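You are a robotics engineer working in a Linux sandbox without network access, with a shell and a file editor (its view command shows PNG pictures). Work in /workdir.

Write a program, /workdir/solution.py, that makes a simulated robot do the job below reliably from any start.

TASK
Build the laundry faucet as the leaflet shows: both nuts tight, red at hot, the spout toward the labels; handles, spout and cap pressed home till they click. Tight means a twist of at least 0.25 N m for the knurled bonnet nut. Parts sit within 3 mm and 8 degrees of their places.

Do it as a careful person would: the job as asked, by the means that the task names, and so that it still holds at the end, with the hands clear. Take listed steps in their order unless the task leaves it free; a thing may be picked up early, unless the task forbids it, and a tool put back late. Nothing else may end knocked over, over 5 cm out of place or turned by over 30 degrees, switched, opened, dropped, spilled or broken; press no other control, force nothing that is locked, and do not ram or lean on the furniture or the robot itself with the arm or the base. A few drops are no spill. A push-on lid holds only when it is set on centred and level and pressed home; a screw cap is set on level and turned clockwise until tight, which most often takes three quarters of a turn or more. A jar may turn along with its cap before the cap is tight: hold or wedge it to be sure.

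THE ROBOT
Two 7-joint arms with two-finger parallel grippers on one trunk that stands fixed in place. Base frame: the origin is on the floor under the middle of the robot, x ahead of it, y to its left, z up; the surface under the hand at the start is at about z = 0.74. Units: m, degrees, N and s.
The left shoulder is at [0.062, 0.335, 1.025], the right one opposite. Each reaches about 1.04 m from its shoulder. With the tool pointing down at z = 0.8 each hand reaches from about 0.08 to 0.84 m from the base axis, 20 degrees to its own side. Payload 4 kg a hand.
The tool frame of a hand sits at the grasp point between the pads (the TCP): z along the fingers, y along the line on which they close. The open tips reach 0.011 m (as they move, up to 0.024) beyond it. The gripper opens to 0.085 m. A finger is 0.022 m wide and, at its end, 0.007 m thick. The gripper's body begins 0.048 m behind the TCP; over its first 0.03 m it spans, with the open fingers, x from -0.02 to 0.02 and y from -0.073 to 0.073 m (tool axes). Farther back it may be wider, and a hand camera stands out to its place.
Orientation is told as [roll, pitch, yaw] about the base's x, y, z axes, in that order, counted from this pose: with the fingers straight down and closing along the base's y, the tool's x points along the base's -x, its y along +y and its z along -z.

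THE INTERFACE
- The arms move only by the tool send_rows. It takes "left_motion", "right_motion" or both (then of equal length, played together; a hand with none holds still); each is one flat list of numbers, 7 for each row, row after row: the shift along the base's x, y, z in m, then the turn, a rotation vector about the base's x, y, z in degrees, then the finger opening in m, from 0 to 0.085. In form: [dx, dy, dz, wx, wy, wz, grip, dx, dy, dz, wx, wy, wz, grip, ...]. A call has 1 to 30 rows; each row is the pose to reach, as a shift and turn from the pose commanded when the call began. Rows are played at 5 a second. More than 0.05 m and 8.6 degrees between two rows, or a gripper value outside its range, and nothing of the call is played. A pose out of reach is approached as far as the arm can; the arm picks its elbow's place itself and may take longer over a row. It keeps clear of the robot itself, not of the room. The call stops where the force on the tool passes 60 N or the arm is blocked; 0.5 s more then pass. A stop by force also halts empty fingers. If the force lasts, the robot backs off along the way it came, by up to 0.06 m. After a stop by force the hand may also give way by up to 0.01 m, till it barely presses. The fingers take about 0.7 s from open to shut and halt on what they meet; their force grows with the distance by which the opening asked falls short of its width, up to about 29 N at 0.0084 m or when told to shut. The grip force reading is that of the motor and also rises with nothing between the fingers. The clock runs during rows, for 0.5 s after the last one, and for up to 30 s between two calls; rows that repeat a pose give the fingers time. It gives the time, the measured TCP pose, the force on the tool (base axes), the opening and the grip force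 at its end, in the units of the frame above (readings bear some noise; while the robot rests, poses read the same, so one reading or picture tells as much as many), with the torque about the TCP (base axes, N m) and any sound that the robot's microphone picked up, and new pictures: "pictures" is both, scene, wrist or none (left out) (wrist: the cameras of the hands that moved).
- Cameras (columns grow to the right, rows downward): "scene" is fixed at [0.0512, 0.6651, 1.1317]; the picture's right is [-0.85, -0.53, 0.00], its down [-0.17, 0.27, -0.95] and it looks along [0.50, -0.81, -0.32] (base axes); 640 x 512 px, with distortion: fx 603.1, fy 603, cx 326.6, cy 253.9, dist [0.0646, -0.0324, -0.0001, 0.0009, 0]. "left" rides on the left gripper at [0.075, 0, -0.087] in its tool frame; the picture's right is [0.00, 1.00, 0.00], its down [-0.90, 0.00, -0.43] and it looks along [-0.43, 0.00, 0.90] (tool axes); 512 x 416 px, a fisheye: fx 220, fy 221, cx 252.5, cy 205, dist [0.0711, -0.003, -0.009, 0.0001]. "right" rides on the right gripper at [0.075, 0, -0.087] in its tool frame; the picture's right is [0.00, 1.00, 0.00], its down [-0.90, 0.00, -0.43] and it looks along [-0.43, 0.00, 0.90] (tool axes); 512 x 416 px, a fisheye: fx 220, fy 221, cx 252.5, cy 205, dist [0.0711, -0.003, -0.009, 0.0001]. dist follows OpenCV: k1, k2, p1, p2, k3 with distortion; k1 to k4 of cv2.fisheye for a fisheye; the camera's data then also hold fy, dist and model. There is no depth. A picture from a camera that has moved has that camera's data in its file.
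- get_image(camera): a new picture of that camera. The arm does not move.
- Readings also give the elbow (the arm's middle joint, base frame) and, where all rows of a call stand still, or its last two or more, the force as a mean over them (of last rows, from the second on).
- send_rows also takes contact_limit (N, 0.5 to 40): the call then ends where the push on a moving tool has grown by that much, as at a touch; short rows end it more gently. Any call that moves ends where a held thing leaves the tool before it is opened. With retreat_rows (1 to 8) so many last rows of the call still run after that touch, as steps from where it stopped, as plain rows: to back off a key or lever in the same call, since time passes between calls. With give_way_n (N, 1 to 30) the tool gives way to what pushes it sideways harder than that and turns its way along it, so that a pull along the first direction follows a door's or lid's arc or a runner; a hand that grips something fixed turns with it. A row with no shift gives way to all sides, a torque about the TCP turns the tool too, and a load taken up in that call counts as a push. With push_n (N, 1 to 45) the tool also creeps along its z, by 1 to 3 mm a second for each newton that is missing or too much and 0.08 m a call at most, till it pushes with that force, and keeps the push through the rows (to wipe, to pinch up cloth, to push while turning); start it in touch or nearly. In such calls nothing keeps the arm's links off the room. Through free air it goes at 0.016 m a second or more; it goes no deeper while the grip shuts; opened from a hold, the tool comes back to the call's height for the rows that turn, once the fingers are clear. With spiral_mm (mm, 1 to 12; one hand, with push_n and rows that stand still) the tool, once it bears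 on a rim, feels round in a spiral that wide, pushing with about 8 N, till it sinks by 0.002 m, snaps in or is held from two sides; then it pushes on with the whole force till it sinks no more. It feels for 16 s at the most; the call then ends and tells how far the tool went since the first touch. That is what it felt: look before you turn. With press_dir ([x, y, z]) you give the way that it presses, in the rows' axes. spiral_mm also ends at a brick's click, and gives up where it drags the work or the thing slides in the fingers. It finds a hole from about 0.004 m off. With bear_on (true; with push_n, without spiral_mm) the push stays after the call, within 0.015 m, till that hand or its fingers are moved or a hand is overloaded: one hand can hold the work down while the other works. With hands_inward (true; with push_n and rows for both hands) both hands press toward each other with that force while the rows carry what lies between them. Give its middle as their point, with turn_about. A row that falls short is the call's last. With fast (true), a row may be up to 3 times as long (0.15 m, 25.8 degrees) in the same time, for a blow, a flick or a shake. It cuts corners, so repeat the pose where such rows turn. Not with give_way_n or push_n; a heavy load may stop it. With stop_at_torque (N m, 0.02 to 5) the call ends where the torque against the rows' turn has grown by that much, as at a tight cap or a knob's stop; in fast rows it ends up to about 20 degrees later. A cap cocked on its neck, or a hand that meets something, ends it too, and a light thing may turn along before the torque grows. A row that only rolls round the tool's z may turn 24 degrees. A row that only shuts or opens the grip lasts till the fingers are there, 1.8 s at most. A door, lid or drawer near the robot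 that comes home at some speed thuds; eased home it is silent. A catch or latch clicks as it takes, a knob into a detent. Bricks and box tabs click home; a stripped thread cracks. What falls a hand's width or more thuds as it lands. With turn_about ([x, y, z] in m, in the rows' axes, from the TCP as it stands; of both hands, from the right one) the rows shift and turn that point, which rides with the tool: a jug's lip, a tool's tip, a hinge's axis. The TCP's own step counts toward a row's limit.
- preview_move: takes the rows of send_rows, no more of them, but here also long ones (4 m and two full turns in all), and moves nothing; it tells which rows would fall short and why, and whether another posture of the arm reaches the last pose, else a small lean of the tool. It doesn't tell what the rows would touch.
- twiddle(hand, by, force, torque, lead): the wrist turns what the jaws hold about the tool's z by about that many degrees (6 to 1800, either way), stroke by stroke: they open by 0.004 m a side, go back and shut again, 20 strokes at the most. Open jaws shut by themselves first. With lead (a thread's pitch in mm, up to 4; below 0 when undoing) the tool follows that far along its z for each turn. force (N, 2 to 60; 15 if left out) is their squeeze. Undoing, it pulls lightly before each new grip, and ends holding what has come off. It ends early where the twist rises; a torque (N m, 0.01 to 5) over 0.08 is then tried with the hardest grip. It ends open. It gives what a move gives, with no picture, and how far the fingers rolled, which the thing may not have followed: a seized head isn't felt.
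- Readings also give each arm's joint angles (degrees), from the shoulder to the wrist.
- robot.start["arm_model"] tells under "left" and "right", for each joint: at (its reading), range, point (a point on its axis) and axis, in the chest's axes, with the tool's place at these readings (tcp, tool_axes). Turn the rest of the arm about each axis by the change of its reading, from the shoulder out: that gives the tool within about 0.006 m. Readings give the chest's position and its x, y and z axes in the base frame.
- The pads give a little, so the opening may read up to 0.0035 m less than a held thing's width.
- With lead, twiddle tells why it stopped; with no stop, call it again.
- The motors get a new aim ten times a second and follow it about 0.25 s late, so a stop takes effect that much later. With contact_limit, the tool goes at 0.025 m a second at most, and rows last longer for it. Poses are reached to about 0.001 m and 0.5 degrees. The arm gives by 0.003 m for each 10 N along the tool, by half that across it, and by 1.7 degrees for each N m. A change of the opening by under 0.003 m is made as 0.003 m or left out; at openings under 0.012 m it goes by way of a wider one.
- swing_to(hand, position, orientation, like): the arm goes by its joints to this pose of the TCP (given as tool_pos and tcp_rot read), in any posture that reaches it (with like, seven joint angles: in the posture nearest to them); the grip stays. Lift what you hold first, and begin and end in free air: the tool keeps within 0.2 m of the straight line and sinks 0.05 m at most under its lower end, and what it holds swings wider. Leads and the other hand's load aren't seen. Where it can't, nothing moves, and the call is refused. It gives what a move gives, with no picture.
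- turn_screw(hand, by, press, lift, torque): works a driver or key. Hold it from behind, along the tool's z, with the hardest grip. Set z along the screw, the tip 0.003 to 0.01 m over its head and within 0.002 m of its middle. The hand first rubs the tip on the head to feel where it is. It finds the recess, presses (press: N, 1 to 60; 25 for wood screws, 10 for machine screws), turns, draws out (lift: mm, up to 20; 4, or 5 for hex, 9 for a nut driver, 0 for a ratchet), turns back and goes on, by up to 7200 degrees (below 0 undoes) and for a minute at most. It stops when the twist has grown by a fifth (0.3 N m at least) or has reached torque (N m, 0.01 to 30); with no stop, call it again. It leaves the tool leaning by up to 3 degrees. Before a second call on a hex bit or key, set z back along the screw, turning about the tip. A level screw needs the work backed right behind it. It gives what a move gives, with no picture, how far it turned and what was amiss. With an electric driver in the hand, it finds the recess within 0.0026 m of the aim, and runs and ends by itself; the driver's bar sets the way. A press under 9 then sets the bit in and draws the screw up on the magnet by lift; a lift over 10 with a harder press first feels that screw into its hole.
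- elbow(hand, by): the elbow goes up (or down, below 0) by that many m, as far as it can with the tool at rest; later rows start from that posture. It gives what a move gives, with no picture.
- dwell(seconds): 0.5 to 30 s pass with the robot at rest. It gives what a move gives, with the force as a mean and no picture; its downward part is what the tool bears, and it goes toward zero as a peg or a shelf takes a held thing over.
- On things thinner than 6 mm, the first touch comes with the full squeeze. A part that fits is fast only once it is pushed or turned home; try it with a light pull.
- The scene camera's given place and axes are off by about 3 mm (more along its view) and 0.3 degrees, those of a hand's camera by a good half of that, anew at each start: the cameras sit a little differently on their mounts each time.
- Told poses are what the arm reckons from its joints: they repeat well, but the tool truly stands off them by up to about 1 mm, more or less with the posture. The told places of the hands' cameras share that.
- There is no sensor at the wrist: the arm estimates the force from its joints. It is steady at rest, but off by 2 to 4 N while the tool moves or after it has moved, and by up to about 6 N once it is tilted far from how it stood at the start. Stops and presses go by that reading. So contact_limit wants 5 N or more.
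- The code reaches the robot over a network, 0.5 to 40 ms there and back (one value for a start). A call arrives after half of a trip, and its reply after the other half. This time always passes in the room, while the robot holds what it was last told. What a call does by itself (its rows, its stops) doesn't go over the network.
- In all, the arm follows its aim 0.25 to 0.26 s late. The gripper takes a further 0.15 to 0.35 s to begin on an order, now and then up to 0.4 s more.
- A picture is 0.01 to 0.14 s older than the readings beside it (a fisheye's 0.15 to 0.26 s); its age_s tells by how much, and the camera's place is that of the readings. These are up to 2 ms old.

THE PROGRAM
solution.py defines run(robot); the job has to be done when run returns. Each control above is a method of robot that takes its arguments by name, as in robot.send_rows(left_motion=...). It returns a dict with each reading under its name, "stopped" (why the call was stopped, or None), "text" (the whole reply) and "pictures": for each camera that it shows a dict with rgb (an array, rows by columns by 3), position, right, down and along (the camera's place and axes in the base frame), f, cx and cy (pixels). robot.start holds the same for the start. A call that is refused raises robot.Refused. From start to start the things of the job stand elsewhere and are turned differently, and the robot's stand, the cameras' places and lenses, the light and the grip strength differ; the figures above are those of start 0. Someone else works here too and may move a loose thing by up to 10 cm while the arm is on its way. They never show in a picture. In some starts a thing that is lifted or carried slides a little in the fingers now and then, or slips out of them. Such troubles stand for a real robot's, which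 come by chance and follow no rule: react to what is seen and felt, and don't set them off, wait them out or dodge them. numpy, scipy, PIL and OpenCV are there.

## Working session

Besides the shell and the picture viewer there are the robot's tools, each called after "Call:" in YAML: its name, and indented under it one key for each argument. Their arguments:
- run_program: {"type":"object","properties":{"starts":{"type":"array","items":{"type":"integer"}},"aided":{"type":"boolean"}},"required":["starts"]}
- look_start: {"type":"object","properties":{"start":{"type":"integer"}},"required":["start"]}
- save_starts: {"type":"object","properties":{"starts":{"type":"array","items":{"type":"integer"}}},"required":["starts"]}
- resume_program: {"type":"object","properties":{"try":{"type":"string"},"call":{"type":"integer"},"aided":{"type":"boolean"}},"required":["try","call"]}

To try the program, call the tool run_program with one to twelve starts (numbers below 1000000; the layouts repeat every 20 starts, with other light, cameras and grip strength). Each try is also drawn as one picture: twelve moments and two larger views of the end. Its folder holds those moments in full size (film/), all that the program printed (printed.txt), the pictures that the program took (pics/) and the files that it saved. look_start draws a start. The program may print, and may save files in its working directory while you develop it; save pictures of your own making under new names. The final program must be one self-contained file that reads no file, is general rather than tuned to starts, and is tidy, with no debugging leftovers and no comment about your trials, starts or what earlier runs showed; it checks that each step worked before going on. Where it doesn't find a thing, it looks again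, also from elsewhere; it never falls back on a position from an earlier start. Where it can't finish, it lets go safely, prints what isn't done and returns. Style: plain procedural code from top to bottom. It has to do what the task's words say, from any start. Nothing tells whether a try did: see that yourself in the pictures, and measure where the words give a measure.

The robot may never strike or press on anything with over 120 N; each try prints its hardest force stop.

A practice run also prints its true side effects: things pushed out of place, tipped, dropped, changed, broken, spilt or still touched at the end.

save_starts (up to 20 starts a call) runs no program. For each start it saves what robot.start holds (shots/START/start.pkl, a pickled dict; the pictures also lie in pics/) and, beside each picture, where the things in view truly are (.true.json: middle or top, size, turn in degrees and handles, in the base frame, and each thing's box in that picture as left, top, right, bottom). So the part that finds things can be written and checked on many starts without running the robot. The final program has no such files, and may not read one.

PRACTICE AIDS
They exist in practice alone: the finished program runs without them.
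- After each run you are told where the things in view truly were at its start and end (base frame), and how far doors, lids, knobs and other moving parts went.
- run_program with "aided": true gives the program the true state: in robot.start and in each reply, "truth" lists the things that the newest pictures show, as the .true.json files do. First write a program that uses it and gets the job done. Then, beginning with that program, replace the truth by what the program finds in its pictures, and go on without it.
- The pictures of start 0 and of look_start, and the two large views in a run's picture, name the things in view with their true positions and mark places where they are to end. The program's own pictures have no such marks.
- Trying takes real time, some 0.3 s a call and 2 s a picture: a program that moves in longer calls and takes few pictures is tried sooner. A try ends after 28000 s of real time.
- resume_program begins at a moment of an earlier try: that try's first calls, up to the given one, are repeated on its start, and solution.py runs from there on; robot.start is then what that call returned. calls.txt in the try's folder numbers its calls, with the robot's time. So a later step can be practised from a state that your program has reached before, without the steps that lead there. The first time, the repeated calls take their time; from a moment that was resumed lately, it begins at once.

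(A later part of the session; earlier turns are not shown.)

```bash
cd /workdir; wc -l dev/p*.py; cat dev/p1.py
```

```text
  293 dev/p1.py
  117 dev/p2.py
  183 dev/p3.py
  468 dev/p4.py
 1061 total
"""Builds the laundry faucet in the leaflet's order, guided by the hand cameras."""
import cv2
import numpy as np
from scipy.ndimage import gaussian_filter1d
from scipy.optimize import least_squares
from scipy.spatial.transform import Rotation

# ---------------------------------------------------------------- dimensions (m)

TABLE = 0.740
TRAY = 0.744
DECK = 0.7752
PLATE = 0.792
VALVE_TOP = 0.812
CENTRE_TOP = 0.808
BOSS_WIDTH = 0.0258
VALVE_SPACING = 0.0508
LABEL_OFFSET = 0.044
LABEL_HALF = (0.0201, 0.0111)

# Per part: its hand and height; the level and radii of the rims that show from above; how far over its foot
# the finger tips grip it, and its width there; the height of its foot at the mouth of its place, where the hand
# can lower it no more, and when home; the radius and height of the rim that marks its place; the force (N)
# with which it is pressed while held.
FIELDS = ("hand", "height", "level", "radii", "tips", "width", "mouth", "rest", "home", "mark", "force")
PARTS = {name: dict(zip(FIELDS, row)) for name, row in {
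    "seat": ("left", .009, .0085, (.00985,), .0035, .0180, .8115, .8085, .792, (.01445, .812), 0),
    "cartridge": ("left", .040, .015, (.00987,), .027, .008, .812, .801, .801, (.01445, .812), 0),
    "nut": ("left", .017, .016, (.01855, .007), .004, .0381, .820, .810, .804, (.01445, .812), 0),
    "collar": ("right", .0175, .017, (.01735, .0137), .007, .0348, .808, .792, .792, (.0128, .808), 0),
    "handle": ("left", .029, .029, (.0187, .0072), .010, .0381, .841, .828, .827, (.0189, .820), 24),
    "red plug": ("right", .016, .015, (.0093,), .0095, .0189, .856, .849, .849, (.0069, .856), 12),
    "blue plug": ("right", .016, .015, (.0093,), .0095, .0189, .856, .849, .849, (.0069, .856), 12),
    "spout": ("right", .084, .084, (.00715, .012), .0695, .024, .808, .7937, .792, (.0128, .808), 28),
    "float": ("right", .023, .022, (.0069,), .015, .0139, .876, .862, .862, (.0071, .876), 0),
    "cap": ("right", .032, .026, (.015,), .010, .0308, .876, .8635, .862, (.0075, .876), 18),
}.items()}
CLICKING = ("handle", "spout", "cap")
PUSH_FITS = ("seat", "cartridge", "red plug", "blue plug")

PLACES = {"hot": -VALVE_SPACING, "middle": 0.0, "cold": VALVE_SPACING}
STEPS = [("seat", "hot"), ("seat", "cold"), ("cartridge", "hot"), ("cartridge", "cold"),
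         ("nut", "hot"), ("nut", "cold"), ("collar", "middle"), ("handle", "hot"), ("handle", "cold"),
         ("red plug", "hot"), ("blue plug", "cold"), ("spout", "middle"), ("float", "middle"), ("cap", "middle")]

WOOD = np.array([1.125, 1.0, 0.83])
UP = np.array([0.0, 0.0, 1.0])
DOWN_POSE = np.diag([-1.0, 1.0, -1.0])
CAMERA_IN_TOOL = np.array([0.075, 0.0, -0.087])
SIDE = {"left": 1, "right": -1}
SHOULDER = np.array([0.06, 0.33])
EASY_REACH = 0.675

world = {}


def turn(vector):
    """Rotation matrix of a rotation vector given in degrees."""
    return Rotation.from_rotvec(np.asarray(vector, float), degrees=True).as_matrix()


def heading(angle):
    return np.array([np.cos(np.radians(angle)), np.sin(np.radians(angle)), 0.0])


def bearing(vector):
    return float(np.degrees(np.arctan2(vector[1], vector[0])))


def wrap(angle, period=360.0):
    return (angle + period / 2) % period - period / 2


def at(point, z):
    return np.array([point[0], point[1], z], float)


def gap(a, b):
    return float(np.hypot(a[0] - b[0], a[1] - b[1]))


# ---------------------------------------------------------------- cameras

def make_view(picture, mount, gains):
    """A white-balanced picture with its camera's pose, corrected by the measured error of the mount."""
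    axes = np.column_stack([picture["right"], picture["down"], picture["along"]])
    return {"picture": picture, "rgb": np.asarray(picture["rgb"], np.float32) * np.float32(gains),
            "origin": np.asarray(picture["position"]) + axes @ mount[:3],
            "axes": axes @ turn(mount[3:])}


def project(view, points):
    picture = view["picture"]
    local = (np.asarray(points) - view["origin"]) @ view["axes"]
    radius = np.hypot(local[..., 0], local[..., 1]) + 1e-12
    angle = np.arctan2(radius, local[..., 2])
    k, square = picture["dist"], angle * angle
    scale = angle * (1 + square * (k[0] + square * (k[1] + square * (k[2] + square * k[3])))) / radius
    return (picture["cx"] + picture["f"] * scale * local[..., 0],
            picture["cy"] + picture["fy"] * scale * local[..., 1])


def colours(view, points):
    """The picture's colours at a two-dimensional array of points in the room."""
    u, v = project(view, points)
    return np.clip(cv2.remap(view["rgb"], u.astype(np.float32), v.astype(np.float32), cv2.INTER_CUBIC), 0, 255)


def plane_grid(centre, half, step):
    """A square grid of level points: rows run along x, columns along y."""
    offsets = np.arange(-round(half / step), round(half / step) + 1) * step
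    return centre + offsets[:, None, None] * np.array([1.0, 0, 0]) + offsets[None, :, None] * np.array([0, 1.0, 0])


def white_balance(view):
    """Gains for red, green and blue that give the table's wood its plain colour."""
    pixels = colours(view, plane_grid(at(view["origin"], TABLE), 0.2, 0.004)).reshape(-1, 3)
    r, g, b = pixels.T
    wood = pixels[(r > 1.1 * b) & (r < 2.2 * b) & (g > b) & (g > 50)]
    if len(wood) < 500:
        return np.ones(3)
    colour = np.median(wood, axis=0)
    return np.clip(WOOD * colour[1] / colour, 0.85, 1.18)


def opponents(rgb):
    """Brightness and two colour differences."""
    r, g, b = rgb[..., 0], rgb[..., 1], rgb[..., 2]
    return np.stack([(r + g + b) / 6, r - g, (r + g) / 2 - b], axis=-1)


def find_edges(view, points, normals, span, channels=opponents):
    """How far along its normal the strongest edge lies from each point, and its strength."""
    step = 1e-4
    offsets = np.arange(-span - 6 * step, span + 6.5 * step, step)
    line = channels(colours(view, points[:, None] + offsets[None, :, None] * normals[:, None]))
    slope = gaussian_filter1d(line, 2.0, axis=1, order=1, mode="nearest")[:, 6:-6]
    slope = np.linalg.norm(slope, axis=2) if slope.ndim == 3 else -slope
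    best = slope.argmax(axis=1)
    peak = np.clip(best, 1, slope.shape[1] - 2)
    before, top, after = (slope[np.arange(len(points)), peak + i] for i in (-1, 0, 1))
    fine = np.clip(0.5 * (before - after) / np.minimum(before - 2 * top + after, -1e-9), -1, 1)
    return offsets[peak + 6] + fine * step, np.where(best == peak, top, 0.0)


def robust_solve(matrix, values, weights, scale):
    """Linear least squares that leaves outliers aside."""
    now = weights
    for width in (4, 2, 1, 1, 1, 1):
        normal = matrix.T @ (matrix * now[:, None]) + 1e-3 * np.eye(matrix.shape[1])
        solution = np.linalg.solve(normal, matrix.T @ (values * now))
        misses = matrix @ solution - values
        now = weights / (1 + (misses / (width * scale)) ** 2)
    return solution, misses


def ring_scores(rgb, step, radii):
    """For each pixel, how well the edges around it follow circles of these radii."""
    smooth = cv2.GaussianBlur(opponents(rgb), (0, 0), max(0.0004 / step, 0.6))
    level = cv2.GaussianBlur(rgb.mean(axis=2), (0, 0), 0.002 / step) + 25
    along_x = cv2.Sobel(smooth, cv2.CV_32F, 0, 1) / (8e3 * step)
    along_y = cv2.Sobel(smooth, cv2.CV_32F, 1, 0) / (8e3 * step)
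    xx, yy, xy = (along_x ** 2).sum(2), (along_y ** 2).sum(2), (along_x * along_y).sum(2)
    power = xx + yy + (0.045 * level) ** 2
    reach = int(max(radii) / step + 0.001 / step + 2)
    x, y = np.mgrid[-reach:reach + 1, -reach:reach + 1] * step
    rings = [np.exp(-0.5 * ((np.hypot(x, y) - r) / max(0.0003, 0.5 * step)) ** 2) for r in radii]
    band = sum(ring / ring.sum() for ring in rings) / len(rings)
    twice = 2 * np.arctan2(y, x)
    return (cv2.filter2D((xx - yy) / power, -1, (band * np.cos(twice)).astype(np.float32))
            + cv2.filter2D(2 * xy / power, -1, (band * np.sin(twice)).astype(np.float32)))


def fit_ring(view, centre, radius, search, others=(), channels=opponents):
    """Fits a level circle near the centre: its centre, its radius and the share of its rim that is seen."""
    step = 0.0004
    grid = plane_grid(centre, search + radius + 0.003, step)
    scores = ring_scores(colours(view, grid), step, (radius,) + tuple(others))
    scores[np.linalg.norm(grid - centre, axis=2) > search] = -1
    centre = grid.reshape(-1, 3)[scores.argmax()].copy()
    normals = np.array([heading(a) for a in range(0, 360, 4)])
    matrix = np.column_stack([normals[:, :2], np.ones(len(normals))])
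    for span in (0.0015, 0.0009):
        offsets, strength = find_edges(view, centre + radius * normals, normals, span, channels)
        weights = np.clip(strength / (np.percentile(strength, 60) + 1e-6), 0, 1)
        change, misses = robust_solve(matrix, offsets, weights, 0.00015)
        centre[:2] += change[:2]
        radius += change[2]
    return centre, radius, float(np.mean((np.abs(misses) < 0.0004) & (strength > 0.4)))


# ---------------------------------------------------------------- the faucet body

def body_point(body, along, across, z):
    """A point of the body: along runs from hot to cold, across away from the labels."""
    return at(body[:2], z) + along * heading(body[2]) + across * heading(body[2] + 90)


def label_outline(side):
    """Points and outward normals of a label's rim, in the body's axes."""
    points, normals = [], []
    for axis in (0, 1):
        for sign in (-1, 1):
            for share in np.linspace(-0.85, 0.85, 24 if axis else 14):
                normal, tangent = np.eye(3)[axis] * sign, np.eye(3)[1 - axis]
                points.append(normal * LABEL_HALF[axis] + tangent * share * LABEL_HALF[1 - axis])
                normals.append(normal)
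    return np.array(points) + [side * VALVE_SPACING, -LABEL_OFFSET, DECK], np.array(normals)


def label_edges(view, body, span):
    """The rims of both labels as the view shows them: expected points, normals, offsets, weights."""
    spin, found = turn(UP * body[2]), []
    for side, mix in ((-1, [1.0, -0.25, -0.25]), (1, [-0.25, -0.25, 1.0])):
        points, normals = label_outline(side)
        points, normals = points @ spin.T + at(body, 0), normals @ spin.T
        offsets, strength = find_edges(view, points, normals, span, lambda rgb: rgb @ np.float32(mix))
        rim = points + offsets[:, None] * normals
        inside, outside = colours(view, np.array([rim - 0.0012 * normals, rim + 0.0015 * normals]))
        main, other = (0, 2) if side < 0 else (2, 0)
        real = (inside[:, main] > 1.3 * inside[:, other] + 5) & (outside[:, main] < 0.85 * inside[:, main])
        found.append((points, normals, offsets, (real & (strength > 0.6)).astype(float)))
    return [np.concatenate(column) for column in zip(*found)]


def fit_body(view, body, spans=(0.004, 0.002, 0.001)):
    """Refines the body's (x, y, yaw) on its labels; also gives the share of their rims that fits."""
    body = np.array(body, float)
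    for span in spans:
        points, normals, offsets, weights = label_edges(view, body, span)
        levers = np.cross(points - at(body, DECK), normals)[:, 2]
        outward = (points - at(view["origin"], DECK)) / (view["origin"][2] - DECK)
        matrix = np.column_stack([normals[:, :2], levers / 0.05, (outward * normals).sum(1)])
        matrix = np.vstack([matrix, [0, 0, 0, 0.3]])
        change, misses = robust_solve(matrix, np.append(offsets, 0), np.append(weights, 1), span / 6)
        body += [change[0], change[1], np.degrees(change[2] / 0.05)]
    return body, float(np.mean((np.abs(misses[:-1]) < 0.0005) * weights))


def find_body(view):
    """Looks for the red and the blue label at their spacing; gives (x, y, yaw) or None."""
    step = 0.0015
    grid = plane_grid(at(view["origin"], DECK), 0.42, step)
    rgb = cv2.GaussianBlur(colours(view, grid), (0, 0), 0.7)
    r, g, b = rgb[..., 0], rgb[..., 1], rgb[..., 2]
    blobs = []
    for mask in ((r > 1.45 * g + 5) & (g < 1.3 * b + 8), (b > 1.15 * g + 5) & (b > 1.4 * r)):
        mask = cv2.morphologyEx(mask.astype(np.uint8), cv2.MORPH_CLOSE, np.ones((7, 7), np.uint8))
        count, labels, stats, _ = cv2.connectedComponentsWithStats(mask)
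        areas = stats[:, cv2.CC_STAT_AREA] * step ** 2
        blobs.append([grid[labels == i].mean(axis=0) for i in range(1, count) if 3e-4 < areas[i] < 2e-3])
    best, best_share = None, 0.4
    for hot in blobs[0]:
        for cold in blobs[1]:
            if abs(gap(hot, cold) - 2 * VALVE_SPACING) < 0.016:
                yaw = bearing(cold - hot)
                centre = (hot + cold) / 2 + LABEL_OFFSET * heading(yaw + 90)
                body, share = fit_body(view, [centre[0], centre[1], yaw], (0.008, 0.004, 0.002, 0.0015))
                if share > best_share:
                    best, best_share = body, share
    return best


def fit_mount(pictures, gains, body):
    """Finds the error of a camera's mount from pictures of the labels taken at several wrist angles."""
    values = np.concatenate([np.zeros(6), body, [0.0, 0.0]])
    prior = np.array([0.002] * 3 + [0.2] * 3)
    for span in (0.005, 0.002, 0.001):
        rays = []
        for picture in pictures:
            view = make_view(picture, values[:6], gains)
            points, normals, offsets, weights = label_edges(view, values[6:9], span)
            keep, back = weights > 0, turn(-UP * values[8])
            seen = (points + offsets[:, None] * normals - view["origin"]) @ view["axes"]
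            rays.append((seen[keep], (points[keep] - at(values[6:8], 0)) @ back.T, normals[keep] @ back.T))

        def misses(x):
            found = [x[:6] / prior * 0.0003, [x[9] * 0.3]]
            for picture, (seen, points, normals) in zip(pictures, rays):
                axes = np.column_stack([picture["right"], picture["down"], picture["along"]])
                origin = picture["position"] + axes @ x[:3]
                ray = seen @ (axes @ turn(x[3:6])).T
                hit = origin + ray * ((DECK + x[9] - origin[2]) / ray[:, 2:]) - at(x[6:8], 0)
                found.append((((hit @ turn(UP * x[8]) - points) * normals).sum(axis=1) - x[10]) * 0.3)
            return np.concatenate(found) * 1e3

        fit = least_squares(misses, values, loss="soft_l1", f_scale=0.15,
                            x_scale=np.concatenate([prior, [0.002, 0.002, 1, 0.002, 0.002]]))
        values = fit.x
    counts = [len(seen) for seen, _, _ in rays]
    spread = np.median(np.abs(fit.fun[7:])) / 300 if sum(counts) else 1.0
    note("mount", np.round(values[:3] * 1e3, 2), np.round(values[3:6], 2), np.round(values[6:9], 4), np.round(values[9:] * 1e3, 2), counts, round(spread * 1e3, 3))  #dbg
    return values[:6], values[6:9], min(counts) > 50 and spread < 0.0004
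```

```bash
cd /workdir; cat dev/p2.py dev/p3.py
```

```text
# ---------------------------------------------------------------- the loose parts

def body_heights(points):
    """The height of the faucet, as far as it is built, under these points; zero beside it."""
    body = world["body"]
    along, across = ((points - at(body, 0)) @ heading(body[2] + angle) for angle in (0, 90))
    heights = np.where((np.abs(along) < 0.1) & (np.abs(across) < 0.06), DECK, 0.0)
    heights[np.hypot(np.maximum(np.abs(along) - VALVE_SPACING, 0), across) < 0.028] = PLATE
    for place, top in world["tops"].items():
        heights[np.hypot(along - PLACES[place], across) < 0.02] = top
    if ("spout", "middle") in world["done"]:
        heights[(np.abs(along) < 0.013) & (across < -0.02) & (across > -0.142)] = 0.863
    return heights


def band_colour(view, centre, inner, outer):
    """The median colour between two circles."""
    spokes = np.array([heading(angle) for angle in range(0, 360, 10)])
    points = centre + np.linspace(inner, outer, 4)[:, None, None] * spokes
    return np.median(colours(view, points).reshape(-1, 3), axis=0) + 1.0


def tint(colour):
    red, blue = colour[0] / colour[1], colour[2] / colour[1]
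    if blue > 1.25 and red < 0.95:
        return "blue"
    if red > 1.35 and blue > 0.7:
        return "red"
    if blue < 0.65 and red > 1.0:
        return "yellow"
    if blue < 0.9 and red > 1.05:
        return "wood"
    return "teal" if red < 0.86 else "grey"


def colours_fit(view, name, centre):
    """Whether the colours in and around this rim are those of the named part."""
    radius = max(PARTS[name]["radii"])
    core = band_colour(view, centre, 0.0005, min(0.33 * radius, 0.0045))
    rim = band_colour(view, centre, 0.78 * radius, 0.92 * radius)
    around = band_colour(view, centre, radius + 0.006, radius + 0.016)
    depth = core.mean() / rim.mean()
    if name == "seat":
        return rim.mean() < 0.7 * around.mean() and core.mean() < 0.8 * around.mean()
    if name == "cartridge":
        return tint(core) in ("yellow", "red") and tint(rim) in ("grey", "wood")
    if name == "float":
        return tint(core) == tint(rim) == "yellow"
    if name.endswith("plug"):
        return tint(core) == name.split()[0]
    low, high = {"nut": (0, 0.5), "handle": (0.35, 0.8), "collar": (0, 1.5), "spout": (0, 9), "cap": (0.5, 9)}[name]
    return tint(rim) == "grey" and low < depth < high


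def tube_direction(view, hub, angles):
    """The direction, among these, in which the spout's tube leaves the top of its hub, and how clearly."""
    reach, beside = np.arange(0.024, 0.112, 0.002), np.arange(-0.010, 0.0101, 0.0005)
    energies, clarities = [], []
    for angle in angles:
        axis = hub + reach[:, None] * (heading(angle) + 0.19 * UP) - 0.043 * UP
        strip = colours(view, axis[:, None] + beside[None, :, None] * heading(angle + 90)).mean(axis=2)
        slopes = np.diff(np.log(strip + 20), axis=1)
        energies.append(np.mean(slopes.mean(axis=0) ** 2))
        clarities.append(energies[-1] / (np.mean(slopes ** 2) + 0.002))
    best = int(np.argmax(energies))
    return float(angles[best]), float(clarities[best])


def spot_parts(view, hand):
    """Everything in the view that may be one of this hand's parts, standing upright."""
    step, found = 0.001, []
    flat = plane_grid(at(view["origin"], 0), 0.85 * (view["origin"][2] - TRAY), step)
    floor = np.maximum(body_heights(flat), TRAY)
    for name, part in PARTS.items():
        if part["hand"] != hand or all(done in world["done"] for done in STEPS if done[0] == name):
            continue
        grid = flat + (floor[..., None] + part["level"]) * UP
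        scores = ring_scores(colours(view, grid), step, part["radii"])
        scores[floor > PLATE] = 0
        peaks = (scores > 0.42) & (scores == cv2.dilate(scores, np.ones((25, 25), np.uint8)))
        for centre, score in zip(grid[peaks], scores[peaks]):
            radius, foot = max(part["radii"]), centre - part["level"] * UP
            ground = "body" if foot[2] > TRAY + 0.01 else tint(band_colour(view, foot, radius + 0.008, radius + 0.022))
            if ground not in ("teal", "wood", "body") or not colours_fit(view, name, centre):
                continue
            if ground == "wood":
                foot += (centre - view["origin"]) * (TRAY - TABLE) / (view["origin"][2] - centre[2])
            tube, clarity = tube_direction(view, centre, np.arange(0, 360, 2)) if name == "spout" else (0.0, 1.0)
            if clarity > 0.15:
                found.append({"name": name, "foot": foot, "tube": tube, "score": score + 0.2 * (ground == "teal")})
    return found


def measure_part(view, name, foot, search):
    """The exact middle of the foot of this part, standing near here, or None."""
    part = PARTS[name]
    centre, radius, share = fit_ring(view, foot + part["level"] * UP, part["radii"][0], search, part["radii"][1:])
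    note("  measure", name, np.round(centre, 4), "d", np.round((centre - foot)[:2] * 1e3, 1), "dr", round((radius - part["radii"][0]) * 1e3, 2), "share", round(share, 2), colours_fit(view, name, centre))  #dbg
    if share > 0.55 and abs(radius - part["radii"][0]) < 0.00055 and colours_fit(view, name, centre):
        return centre - part["level"] * UP
    return None


def room_heights(points, but=None):
    """The height of what stands under these points, leaving out the part at the given place."""
    heights = np.maximum(body_heights(points), TABLE)
    for item in world["loose"]:
        if but is None or gap(item["foot"], but) > 0.02:
            part, offsets = PARTS[item["name"]], (points - item["foot"])[..., :2]
            if item["name"] == "spout":
                along = heading(item["tube"])[:2]
                offsets = offsets - np.clip(offsets @ along, 0, 0.135)[..., None] * along
            under = np.linalg.norm(offsets, axis=-1) < max(part["radii"]) + 0.004
            heights[under] = np.maximum(heights[under], item["foot"][2] + part["height"])
    return heights


# ---------------------------------------------------------------- moving the arms

def tool_axes(yaw, lean=0.0):
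    """The tool's axes at this yaw, leaned about the line on which the fingers close."""
    return turn(UP * yaw) @ turn([0, lean, 0]) @ DOWN_POSE


def tip_length(opening):
    """How far the finger tips reach beyond the TCP at this opening."""
    return float(np.interp(opening, [0, 0.02, 0.04, 0.06, 0.085], [0.024, 0.0241, 0.0226, 0.0190, 0.0108]))


def reading(hand, name):
    return np.array(world["reply"][hand + "_" + name], float)


def measured_axes(hand):
    return Rotation.from_euler("xyz", reading(hand, "tcp_rot"), degrees=True).as_matrix() @ DOWN_POSE


def take_reply(hand, reply, exact):
    """Notes a reply and keeps the estimate of the commanded pose in step with the readings."""
    world["reply"], arm = reply, world[hand]
    position, axes = reading(hand, "tool_pos"), measured_axes(hand)
    heard = reply["text"].partition("heard:")[2].split("\n")[0]
    world["clicked"] = world["clicked"] or "snap" in heard or "click" in heard
    if "on the row's line" in reply["text"]:
        arm["position"] = at(arm["position"], position[2])
    elif not exact or arm["free"] and np.linalg.norm(position - arm["position"]) > 0.003:
        arm["samples"] = 0
        arm["yaw"] += wrap(bearing(axes[:, 1]) - 90 - arm["yaw"])
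        arm["position"], arm["axes"] = position, axes
    elif arm["free"]:
        arm["samples"] = min(arm["samples"] + 1, 8)
        error = Rotation.from_matrix(axes @ arm["axes"].T).as_rotvec(degrees=True)
        arm["position"] = arm["position"] + (position - arm["position"]) / arm["samples"]
        arm["axes"] = turn(error / arm["samples"]) @ arm["axes"]
    return reply


def move(hand, position, yaw=None, grip=None, lean=None, step=0.045, rest=0, free=True, **options):
    """Moves the TCP in a straight line; what is left out stays as it is."""
    arm = world[hand]
    yaw, lean = arm["yaw"] if yaw is None else yaw, arm["lean"] if lean is None else lean
    arm["grip"], arm["free"] = arm["grip"] if grip is None else float(np.clip(grip, 0, 0.085)), free
    start, start_yaw, start_lean = arm["position"], arm["yaw"], arm["lean"]
    angle = np.hypot(yaw - start_yaw, lean - start_lean)
    count = max(1, int(np.ceil(max(np.linalg.norm(position - start) / step, angle / 7.8))))
    for shares in np.array_split(np.arange(1, count + 1) / count, int(np.ceil(count / 22))):
        rows = []
        for share in shares:
            point = start + share * (position - start)
            angles = start_yaw + share * (yaw - start_yaw), start_lean + share * (lean - start_lean)
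            spin = Rotation.from_matrix(tool_axes(*angles) @ arm["axes"].T).as_rotvec(degrees=True)
            rows += [*(point - arm["position"]), *spin, arm["grip"]]
        rows += rows[-7:] * (rest if shares[-1] == 1 else 0)
        reply = world["robot"].send_rows(**{hand + "_motion": [float(v) for v in rows]}, pictures="none", **options)
        arm.update(position=point, yaw=angles[0], lean=angles[1], axes=tool_axes(*angles))
        take_reply(hand, reply, not reply["stopped"] and "push_n" not in options)
        log(hand, position, options)  #dbg
        if reply["stopped"]:
            break
    return reply


def set_grip(hand, opening):
    move(hand, world[hand]["position"], grip=opening, free=False)


def rise(hand, z):
    """Goes straight up to this height; says whether it got there."""
    position = world[hand]["position"]
    return position[2] > z - 0.002 or not move(hand, at(position, z), step=0.03)["stopped"]


def cruise_height(hand):
    """A TCP height at which the fingers and their load pass over the faucet and all parts."""
    return max(0.83, *world["tops"].values()) + 0.022 + world[hand]["drop"]


def travel(hand, target, yaw, grip=None, rest=0):
    """Goes up, across and down to the target; says whether it got there."""
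    cruise = cruise_height(hand)
    if not rise(hand, cruise):
        return False
    if target[2] < cruise - 0.001 and move(hand, at(target, cruise), yaw, grip)["stopped"]:
        return False
    return not move(hand, target, yaw, grip, step=0.045 if target[2] > cruise - 0.001 else 0.025, rest=rest)["stopped"]


def settle(hand, position):
    """Corrects the small sideways error with which the arm has reached a pose in free air."""
    error = at(position - reading(hand, "tool_pos"), 0)
    if np.linalg.norm(error) > 0.0005:
        move(hand, world[hand]["position"] + error, free=False)


def lower(hand, z, force=6.0, step=0.002):
    """Goes straight down to this height, or till the push has grown by the force; says whether it has."""
    return bool(move(hand, at(world[hand]["position"], z), step=step, free=False, contact_limit=force)["stopped"])


def unload(hand):
    """Takes the load off a hand that is pushing down."""
    z = reading(hand, "tool_pos")[2]
    if z > world[hand]["position"][2] + 0.0005:
        move(hand, at(world[hand]["position"], z), free=False)


def press(hand, force):
    """Presses down on what the hand touches, then takes the load off."""
    unload(hand)
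    lower(hand, world[hand]["position"][2] - 0.002 - 0.00075 * force, force)
    unload(hand)


def let_go(hand, opening):
    """Opens the fingers, makes sure that they have opened, and rises clear."""
    for _ in range(3):
        set_grip(hand, opening)
        if reading(hand, "width") > opening - 0.003:
            break
    world[hand].update(drop=tip_length(0), held=None)
    for _ in range(2):
        rise(hand, cruise_height(hand))


def look(hand):
    arm, picture = world[hand], world["robot"].get_image(camera=hand)["pictures"][hand]
    if arm["gains"] is None:
        arm["gains"] = white_balance(make_view(picture, arm["mount"], np.ones(3)))
    return make_view(picture, arm["mount"], arm["gains"])


def camera_over(point, z, yaw):
    """Where the TCP, at this height, has to be for the camera to stand straight over the point."""
    return at(point, z) + CAMERA_IN_TOOL[0] * heading(yaw)


def handy_yaw(hand, yaw, period=360.0):
    """The yaw, among those a period apart, that leaves the wrist most room."""
    middle = 150.0 * SIDE[hand]
    return middle + wrap(yaw - middle, period)


def overlap(position, yaw, opening, but=None):
    """How far the fingers, the gripper and the camera at this pose would reach into things, summed."""
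    half, tip = opening / 2, tip_length(opening)
    fingers = ((half, tip), (half + 0.008, tip), (half + 0.018, -0.005), (half + 0.028, -0.03), (0.073, -0.048))
    outline = [(x, side * y, z) for side in (-1, 1) for x in (-0.011, 0, 0.011) for y, z in fingers]
    outline += [(x, y, -0.055) for x in (0.03, 0.055, 0.08, 0.105) for y in (-0.025, 0, 0.025)]
    points = position + np.array(outline) @ tool_axes(yaw).T
    return float(np.maximum(room_heights(points, but) + 0.002 - points[:, 2], 0).sum())


def go_home(hand):
    """Swings the arm to its waiting place, in a posture that leaves the wrist room to turn."""
    side = SIDE[hand]
    rise(hand, cruise_height(hand) + 0.06)
    reply = world["robot"].swing_to(hand=hand, position=[0.40, 0.34 * side, 1.03], orientation=[0, 0, 90 * side],
                                    like=[0, 15, 0, 100, 0, 65, 90])
    world[hand].update(yaw=90.0 * side, lean=0.0)
    take_reply(hand, reply, False)
    log(hand, world[hand]["position"], "home")  #dbg
import pickle  #dbg
np.set_printoptions(suppress=True, linewidth=200)  #dbg
def note(*a):  #dbg
    with open("log.txt", "a") as f: print(*a, file=f)  #dbg
def keep_shot(hand, reply):  #dbg
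    world["shots"] = world.get("shots", 0) + 1  #dbg
    note("   shot", world["shots"], world.get("tag"))  #dbg
    pickle.dump((reply["pictures"][hand], world[hand]["mount"], world.get("tag"), hand, reading(hand, "tool_pos"), reading(hand, "tcp_rot"), reading(hand, "width"), reply.get("truth"), dict(gains=world[hand]["gains"], body=world["body"], held=world[hand]["held"], tops=dict(world["tops"]), done=list(world["done"]))), open("v%03d.pkl" % world["shots"], "wb"))  #dbg
def log(hand, position, options):  #dbg
    r = world["reply"]  #dbg
    extra = [l for l in r["text"].split("\n") if not l.startswith(("left", "right", "chest", "clock", "truth")) and l.strip()]  #dbg
    note("   t%.1f" % r["clock"], hand[0], np.round(reading(hand, "tool_pos") * 1e3, 1), "e", np.round((reading(hand, "tool_pos") - position) * 1e3, 1), r[hand + "_tcp_rot"], "F", r[hand + "_ft_force"], "w", r[hand + "_width"], r[hand + "_grasp_force"], options or "", " ".join(extra)[:330])  #dbg
def look(hand):  #dbg
    arm, reply = world[hand], world["robot"].get_image(camera=hand)  #dbg
    if arm["gains"] is None: arm["gains"] = white_balance(make_view(reply["pictures"][hand], arm["mount"], np.ones(3))); note("gains", arm["gains"])  #dbg
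    keep_shot(hand, reply)  #dbg
    return make_view(reply["pictures"][hand], arm["mount"], arm["gains"])  #dbg
```

```bash
cd /workdir; cat dev/p4.py; cat dev/ed.py; cat dev/summ.sh dev/lg.sh
```

```text
# ---------------------------------------------------------------- finding things

def look_down(hand, point, z, yaw, grip=None):
    """Takes a picture with the camera straight over the point; None if the hand was stopped on its way."""
    return look(hand) if travel(hand, camera_over(point, z, yaw), yaw, grip, rest=2) else None


def locate_body(hand):
    """Looks for the faucet's body from one place over the table after another."""
    world["tag"] = "locate"  #dbg
    side = SIDE[hand]
    known = [] if world["body"] is None else [world["body"]]
    for x, y, *_ in known + [(0.5, 0.0), (0.5, -0.12 * side), (0.38, 0.05), (0.62, -0.05), (0.5, 0.2 * side)]:
        view = look_down(hand, (x, y - 0.04 * side), 1.0, 90.0 * side)
        body = view and find_body(view)
        if body is not None:
            world["body"] = body
            return True
    return False


def calibrate(hand):
    """Measures how the hand's camera sits on its mount, by looking at the labels from four sides."""
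    for attempt in range(3):
        if (attempt or world["body"] is None) and not locate_body(hand):
            continue
        world["tag"] = "calibrate"  #dbg
        pictures, point = [], body_point(world["body"], 0, -0.02, 0)
        for yaw, z in ((90, 0.93), (30, 0.85), (120, 0.85), (210, 0.85)):
            yaw *= SIDE[hand]
            move(hand, camera_over(point, z, yaw), yaw, 0.085, rest=2)
            pictures.append(look(hand)["picture"])
        body = find_body(make_view(pictures[0], np.zeros(6), world[hand]["gains"]))
        if body is not None:
            mount, body, good = fit_mount(pictures, world[hand]["gains"], body)
            if good:
                world[hand]["mount"], world["body"] = mount, body
                return True
    return False


def note_parts(hand, view):
    """Brings the list of loose parts up to date with what the view shows."""
    found = spot_parts(view, hand)
    world["loose"] = found + [old for old in world["loose"] if gap(old["foot"], view["origin"]) > 0.05 and
                              all(gap(old["foot"], new["foot"]) > 0.02 for new in found)]
    note("  parts", [(i["name"], np.round(i["foot"], 3).tolist(), round(float(i["score"]), 2)) for i in found])  #dbg


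def look_close(name, foot, yaw):
    """Looks at a supposed part from straight above; gives its exact place, or None if it isn't there."""
    world["tag"] = name + " close"  #dbg
    hand, z = PARTS[name]["hand"], 0.86
    while overlap(camera_over(foot, z - 0.008, yaw), yaw, open_width(name)) > 0:
        z += 0.01
    view = look_down(hand, foot, z, yaw, open_width(name))
    if view is None:
        return None
    note_parts(hand, view)
    foot = measure_part(view, name, foot, 0.009)
    if foot is None:
        return None
    item = {"name": name, "foot": foot, "tube": 0.0}
    if name == "spout":
        hub = foot + PARTS[name]["level"] * UP
        rough, clarity = tube_direction(view, hub, np.arange(0, 360, 2))
        item["tube"] = tube_direction(view, hub, rough + np.arange(-3, 3, 0.25))[0]
        note("  tube", item["tube"], clarity)  #dbg
        if clarity < 0.15:
            return None
    return item


def find_part(name, near):
    """Finds a part of this kind: where one was seen last, or else from one place over the table after another."""
    hand = PARTS[name]["hand"]
    side, body = SIDE[hand], at(world["body"], 0)
    spots = [np.clip(body + [x, y * side, 0], [0.3, -0.42, 0], [0.72, 0.42, 0]) for x, y in
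             ((0, 0.3), (0, 0.08), (0.1, 0.4), (-0.1, 0.36), (-0.14, 0.15), (0.12, 0.2), (-0.1, -0.05), (0, -0.14))]
    for yaw in (90.0 * side, 170.0 * side):
        tried = []
        for spot in [near] + spots:
            if spot is not None:
                world["tag"] = name + " survey"  #dbg
                view = look_down(hand, spot, 0.99, yaw)
                if view is not None:
                    note_parts(hand, view)
            for _ in range(4):
                left = [item for item in world["loose"] if item["name"] == name
                        and all(gap(item["foot"], foot) > 0.012 for foot in tried)]
                if not left:
                    break
                best = max(left, key=lambda item: item["score"] - (0 if near is None else 3 * gap(item["foot"], near)))
                tried.append(best["foot"])
                item = look_close(name, best["foot"], yaw)
                if item is not None:
                    return item
    return None


# ---------------------------------------------------------------- picking up

def open_width(name):
    return 2 * max(PARTS[name]["radii"]) + 0.02


def grasp_yaw(item, position, attempt):
    """A yaw at which the fingers have room; they take the spout's hub in line with its tube."""
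    name = item["name"]
    hand = PARTS[name]["hand"]
    middle = 165.0 * SIDE[hand]
    if name == "spout":
        swing = world["body"][2] - 90 - item["tube"]
        return min((middle + wrap(item["tube"] + angle - middle) for angle in (90, -90)),
                   key=lambda yaw: max(abs(yaw - middle), abs(wrap(yaw + swing - middle))))
    liked = (90, 90, 180, 135, 225)[attempt % 5]
    return SIDE[hand] * min(range(45, 271, 15), key=lambda yaw: abs(yaw - liked) * 2e-5 +
                            overlap(position, yaw * SIDE[hand], open_width(name), item["foot"]))


def held_foot(hand):
    """Where the foot of the held part is, if it hasn't slid in the fingers."""
    return reading(hand, "tool_pos") + world[hand]["axes"] @ world[hand]["held"]["offset"]


def still_held(hand):
    """Whether the opening of the fingers is that of the part that they took."""
    return abs(reading(hand, "width") - PARTS[world[hand]["held"]["name"]]["width"]) < 0.003


def pick_up(item, attempt, sure):
    """Grips the part and lifts it; says whether it is in the hand."""
    name, foot = item["name"], item["foot"]
    part, opening = PARTS[name], open_width(name)
    hand, drop = part["hand"], part["tips"] + tip_length(part["width"])
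    grasp = foot + drop * UP
    yaw = grasp_yaw(item, grasp, attempt)
    if not travel(hand, foot + (part["height"] + 0.008 + tip_length(opening)) * UP, yaw, opening, rest=1):
        return False
    world["tag"] = name + " hover"  #dbg
    if not sure:
        centre, _, share = fit_ring(look(hand), foot + part["level"] * UP, part["radii"][0], 0.005, part["radii"][1:])
        note("  hover", name, np.round((centre - foot)[:2] * 1e3, 1), round(_ * 1e3, 2), round(share, 2))  #dbg
        if share < 0.3 or gap(centre, foot) > 0.003:
            return False
    settle(hand, grasp)
    if lower(hand, grasp[2], force=8, step=0.004):
        return False
    set_grip(hand, 0.0)
    offset = tool_axes(yaw).T @ (foot - reading(hand, "tool_pos")) * [1, 0, 1]
    world[hand].update(drop=drop, held={"name": name, "offset": offset, "tube": item["tube"] - yaw,
                                        "from": grasp, "yaw": yaw})
    world["tag"] = name + " lifted"; DEV and look(hand)  #dbg
    if not still_held(hand):
        let_go(hand, opening)
        return False
    if not (rise(hand, cruise_height(hand)) and still_held(hand)):
        put_back(hand)
        return False
    world["loose"] = [other for other in world["loose"] if gap(other["foot"], foot) > 0.02]
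    return True


def put_back(hand):
    """Sets the held part down where it was taken from; says whether it stayed in the hand that long."""
    held = world[hand]["held"]
    world["tag"] = "put back"  #dbg
    there = still_held(hand) and travel(hand, held["from"] + 0.035 * UP, held["yaw"], rest=2) and still_held(hand)
    if there:
        lower(hand, held["from"][2] - 0.006)
        unload(hand)
    world["near"] = reading(hand, "tool_pos")
    let_go(hand, open_width(held["name"]))
    return there


# ---------------------------------------------------------------- fitting

def working_yaw(hand):
    """A yaw with the fingers across the body, and a held spout pointing toward the labels."""
    held = world[hand]["held"]
    if held and held["name"] == "spout":
        return 165.0 * SIDE[hand] + wrap(world["body"][2] - 90 - held["tube"] - 165.0 * SIDE[hand])
    return handy_yaw(hand, world["body"][2], 180)


def look_at_place(hand, place, higher=0.0):
    """Looks down on one of the body's places, and finds the body anew if it has been moved."""
    for least in (0.45, 0.25, 0.25):
        before = world["body"]
        view = look_down(hand, body_point(before, PLACES[place], 0, 0), cruise_height(hand) + higher, working_yaw(hand))
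        if view is None:
            break
        found = find_body(view)
        body, share = fit_body(view, before if found is None else found)
        note("  body", np.round(body, 4), found is not None, round(share, 2))  #dbg
        if found is None and (share < least or gap(body, before) > 0.004):
            locate_body(hand)
            continue
        world["body"] = body
        if gap(body, before) < 0.008:
            return view
    return None


def grip_at(hand, place, z, width, twist=0.0):
    """Shuts the fingers, with their tips at this height, on what stands at a place; says whether it has this width."""
    if look_at_place(hand, place) is None:
        return False
    over = body_point(world["body"], PLACES[place], 0, z + 0.027 + tip_length(width))
    if not travel(hand, over, working_yaw(hand) + twist, width + 0.02, rest=1):
        return False
    settle(hand, over)
    if lower(hand, z + tip_length(width), force=8, step=0.004):
        return False
    set_grip(hand, 0.0)
    return abs(reading(hand, "width") - width) < 0.003


def grip_in_place(name, place, twist=0.0):
    part = PARTS[name]
    return grip_at(part["hand"], place, part["rest"] + part["tips"], part["width"], twist)


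def draw_body_near(hand):
    """Slides the body a little, by its middle boss, toward an arm that would have to stretch for a valve."""
    way = max((SHOULDER * [1, side] - body_point(world["body"], along, 0, 0)[:2]
               for side in SIDE.values() for along in PLACES.values()), key=np.linalg.norm)
    goal = world["body"][:2] + way / np.linalg.norm(way) * np.clip(np.linalg.norm(way) - EASY_REACH, 0, 0.046)
    for _ in range(2):
        if gap(world["body"], goal) < 0.006:
            return
        if grip_at(hand, "middle", PLATE + 0.004, BOSS_WIDTH):
            for _ in range(2):
                short = at(goal - reading(hand, "tool_pos")[:2], 0)
                move(hand, world[hand]["position"] + short, step=0.004, rest=2, free=False)
            move(hand, reading(hand, "tool_pos"), rest=2, free=False)
        let_go(hand, BOSS_WIDTH + 0.02)
        locate_body(hand)


def hover_over(name, place):
    """Brings the held part just over its place; says whether it got there."""
    hand, (radius, z), before = PARTS[name]["hand"], PARTS[name]["mark"], None
    for _ in range(3):
        world["tag"] = name + " aim"  #dbg
        view = look_at_place(hand, place)
        if view is None or not still_held(hand):
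            return False
        target = body_point(world["body"], PLACES[place], 0, z)
        centre, found, share = fit_ring(view, target, radius, 0.002)
        note("  mark", np.round((centre - target)[:2] * 1e3, 2), round((found - radius) * 1e3, 2), round(share, 2))  #dbg
        if share > 0.6 and abs(found - radius) < 0.0006 and gap(centre, target) < 0.002:
            target = centre
        yaw = working_yaw(hand)
        hover = at(target, world["tops"][place] + 0.02) - tool_axes(yaw) @ world[hand]["held"]["offset"]
        if not travel(hand, hover, yaw, rest=1):
            return False
        world["tag"] = name + " above"  #dbg
        share = fit_body(look(hand), world["body"], (0.0015,))[1]
        note("  above", round(share, 2), np.round(target, 4))  #dbg
        if share > 0.12 or before is not None and gap(before, target) < 0.002:
            settle(hand, hover)
            return still_held(hand) and gap(reading(hand, "tool_pos"), hover) < 0.002
        before = target
    return False


def insert(name):
    """Lowers the held part into its place, feeling for the hole if it stops early; says whether it is in."""
    part = PARTS[name]
    hand, halfway = part["hand"], (part["rest"] + part["mouth"]) / 2
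    lower(hand, part["rest"] - 0.007 + world[hand]["drop"], step=0.0025)
    unload(hand)
    note("  FOOT", name, round(held_foot(hand)[2], 4), True)  #dbg
    if held_foot(hand)[2] > halfway and still_held(hand) and not world["clicked"]:
        move(hand, world[hand]["position"], rest=3, free=False, push_n=8, spiral_mm=3)
        note("  FOOT after spiral", name, round(held_foot(hand)[2], 4))  #dbg
    if world["test"] == 9: set_grip(hand, open_width(name))  #dbg
    down = part["rest"] - 0.005 < held_foot(hand)[2] < halfway
    return still_held(hand) and (down or world["clicked"] and name in CLICKING)


def twirl(hand, way):
    """Turns the nut for a few strokes, down (1) or up (-1); gives how far, and whether it took the torque."""
    reply = world["robot"].twiddle(hand=hand, by=1080 * way, force=15, torque=0.4 if way > 0 else 1.0, lead=1.5 * way)
    world[hand].update(yaw=SIDE[hand] * (165.0 - reply[hand + "_joint angles"][6]), grip=reply[hand + "_width"])
    take_reply(hand, reply, False)
    log(hand, world[hand]["position"], "twiddle")  #dbg
    note("  keys", [k for k in reply if not k.startswith(("left", "right"))])  #dbg
    rolled = reply["text"].partition("fingers rolled:")[2].split()
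    return float(rolled[0]) if rolled else 0.0, "rose to the torque" in reply["text"]


def tighten(place):
    """Screws the nut down till it is tight; one that jams in its first turns is undone and started afresh."""
    hand, turned = PARTS["nut"]["hand"], 0.0
    for _ in range(3):
        world["tag"] = "nut tighten"  #dbg
        tight = False
        if grip_in_place("nut", place):
            for _ in range(3):
                rolled, tight = twirl(hand, 1)
                turned += rolled
                if tight:
                    break
        if tight and turned < 700:
            tight, turned = False, max(0.0, turned + twirl(hand, -1)[0])
        let_go(hand, open_width("nut"))
        if tight:
            return True
    return False


def press_from_above(name, place):
    """Presses a part home with the shut finger tips, till it clicks or is felt to be down."""
    hand, top = PARTS[name]["hand"], world["tops"][place] + tip_length(0)
    for force in (30, 38, 40) if name in CLICKING else (12, 20, 30):
        world["tag"] = name + " press"  #dbg
        if look_at_place(hand, place) is None:
            continue
        travel(hand, body_point(world["body"], PLACES[place], 0, top + 0.012), working_yaw(hand), 0.0)
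        if lower(hand, top - 0.012):
            note("  TOP", name, round((reading(hand, "tool_pos")[2] - top) * 1e3, 1))  #dbg
            press(hand, force)
            note("  TOP", name, round((reading(hand, "tool_pos")[2] - top) * 1e3, 1))  #dbg
            down = -0.006 < reading(hand, "tool_pos")[2] - top < 0.0015
            if world["clicked"] or down and (name in PUSH_FITS or force == 40):
                return True
    return False


def point_spout(hand):
    """Checks that the spout points toward the labels, and swings it there by its hub if it doesn't."""
    part = PARTS["spout"]
    for _ in range(4):
        world["tag"] = "spout direction"  #dbg
        view = look_at_place(hand, "middle")
        if view is None:
            continue
        hub, wanted = body_point(world["body"], 0, 0, part["home"] + part["level"]), world["body"][2] - 90
        error = tube_direction(view, hub, wanted + np.arange(-40, 40.1, 0.5))[0] - wanted
        note("  direction", error)  #dbg
        if abs(error) < 3:
            return True
        if grip_in_place("spout", "middle", error):
            move(hand, world[hand]["position"], world[hand]["yaw"] - error, free=False, rest=2)
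        let_go(hand, open_width("spout"))
    return False


def seen_in_place(name, place):
    """Whether the part shows at its place from above; a seat darkens its bore."""
    part = PARTS[name]
    world["tag"] = name + " check"  #dbg
    for higher in (0.0, 0.03):
        view = look_at_place(part["hand"], place, higher)
        if view is None:
            continue
        wanted = body_point(world["body"], PLACES[place], 0, part["home"] + part["level"])
        if name == "seat":
            brass = band_colour(view, at(wanted, VALVE_TOP), 0.0118, 0.0132)
            seen = band_colour(view, wanted, 0.001, 0.007).mean() < 0.37 * brass.mean()
            note("  seat dark", round(band_colour(view, wanted, 0.001, 0.007).mean() / brass.mean(), 2))  #dbg
        else:
            centre, radius, share = fit_ring(view, wanted, part["radii"][0], 0.002, part["radii"][1:])
            seen = (share > 0.45 and gap(centre, wanted) < 0.0025 and abs(radius - part["radii"][0]) < 0.002
                    and (name in ("nut", "collar", "handle") or colours_fit(view, name, centre)))
            note("  check", name, np.round((centre - wanted)[:2] * 1e3, 1), round((radius - part["radii"][0]) * 1e3, 2), round(share, 2), seen)  #dbg
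        if seen:
            return True
    return False


def fasten(name, place):
    """Makes fast a part that sits at its place; says whether it is."""
    if name == "nut":
        return tighten(place)
    if (name in PUSH_FITS or name in CLICKING and not world["clicked"]) and not press_from_above(name, place):
        return False
    return name != "spout" or point_spout(PARTS[name]["hand"])


def sits_in_place(name, place, inserted):
    """Whether the part is at its place: by sight if it was put there, else by its width between the fingers."""
    if name == "seat":
        return seen_in_place(name, place)
    if inserted and seen_in_place(name, place):
        return True
    felt = grip_in_place(name, place)
    let_go(PARTS[name]["hand"], open_width(name))
    return felt


def fit_part(name, place):
    """Does one step of the leaflet; says whether it is done."""
    part = PARTS[name]
    hand, last, world["near"] = part["hand"], None, None
    for attempt in range(7):
        note("STEP", name, place, attempt)  #dbg
        item = find_part(name, world["near"])
        if item is None:
            return False
        sure = last is not None and gap(last, item["foot"]) < 0.003
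        last = world["near"] = item["foot"]
        if not pick_up(item, attempt, sure):
            continue
        world["clicked"] = False
        inserted = hover_over(name, place) and insert(name)
        if inserted:
            world["near"] = held_foot(hand)
            if part["force"] and not (name in CLICKING and world["clicked"]):
                press(hand, part["force"])
            if name == "spout" and not world["clicked"]:
                press(hand, 38)
            let_go(hand, open_width(name))
        elif put_back(hand) or gap(world["near"], body_point(world["body"], PLACES[place], 0, 0)) > 0.03:
            continue
        below, world["tops"][place] = world["tops"][place], max(world["tops"][place], part["home"] + part["height"])
        if sits_in_place(name, place, inserted):
            return fasten(name, place)
        world["tops"][place] = below
    return False


def build():
    """Works through the leaflet, one hand at a time, and stops at a step that can't be done."""
    for hand in SIDE:
        go_home(hand)
    if not calibrate("right"):
        return
    go_home("right")
    if not calibrate("left"):
        return
    draw_body_near("left")
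    busy = "left"
    for name, place in STEPS:
        if PARTS[name]["hand"] != busy:
            go_home(busy)
            busy = PARTS[name]["hand"]
        if not fit_part(name, place):
            return
        world["done"].append((name, place))


def run(robot):
    world.update(robot=robot, reply=robot.start, body=None, loose=[], done=[], clicked=False, near=None,
                 tops={"hot": VALVE_TOP, "middle": CENTRE_TOP, "cold": VALVE_TOP})
    for hand in SIDE:
        axes = measured_axes(hand)
        world[hand] = {"position": reading(hand, "tool_pos"), "axes": axes, "yaw": bearing(axes[:, 1]) - 90,
                       "lean": 0.0, "grip": 0.085, "samples": 0, "free": True, "mount": np.zeros(6),
                       "gains": None, "drop": tip_length(0), "held": None}
    world["test"] = 9 if gap(reading("left", "tool_pos"), (0.4976, 0.2166)) < 0.002 else 0  #dbg
    try:
        build()
    except robot.Refused as refusal:
        print("The robot refused a move:", refusal)
    for hand in SIDE:
        if world[hand]["held"]:
            put_back(hand)
        if reading(hand, "tool_pos")[2] < 1.02:
            go_home(hand)
    missing = [f"{name} ({place})" for name, place in STEPS if (name, place) not in world["done"]]
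    print("Not done: " + ", ".join(missing) if missing else "The faucet is built.")
DEV = True  #dbg
def sub(fn,a,b,n=1):
    s=open(fn).read(); assert s.count(a)>=1,(fn,a); assert n==0 or s.count(a)==n,(fn,a,s.count(a)); open(fn,'w').write(s.replace(a,b))
def subdef(fn,name,new):
    s=open(fn).read(); i=s.index('\ndef '+name+'(')+1; j=s.find('\n\n\n',i)
    open(fn,'w').write(s[:i]+new.strip('\n')+(s[j:] if j>0 else '\n'))
#!/bin/bash
# unusual events of a batch
for d in /workdir/runs/$1*; do echo "== $(basename $d) $(tail -1 $d/printed.txt | cut -c1-200)"; grep -E "^STEP.* [1-9]$|spiral [a-z]|TOP|heard: [^s]|left the tool|direction|blocked|fell short|falls short|survey|locate" $d/log.txt | sed -E 's/^   t([0-9.]+) .*(heard: [a-z]+).*/  t\1 \2/; s/^   t([0-9.]+) . (\[[^]]*\]).*left the tool.*/  t\1 \2 LEFT/; s/shot [0-9]+ //' | grep -v "spout direction" | cut -c1-120 | uniq -c | sed 's/^ *1 //' | tr '\n' '|' | sed 's/  */ /g'; echo; done
#!/bin/bash
awk -v a="$2" -v b="$3" '/^   t[0-9]/{t=substr($1,2)+0} t>=a&&t<=b' /workdir/runs/$1/log.txt | grep -v -E "^  parts" | sed -E "s/stopped in row/S/; s/; the commanded pose.*//; s/the force on the tool changed by as much as was asked/TOUCH/; s/\([a-z]+ hand\): //; s/'contact_limit'/CL/; s/  +/ /g" | cut -c1-230
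```

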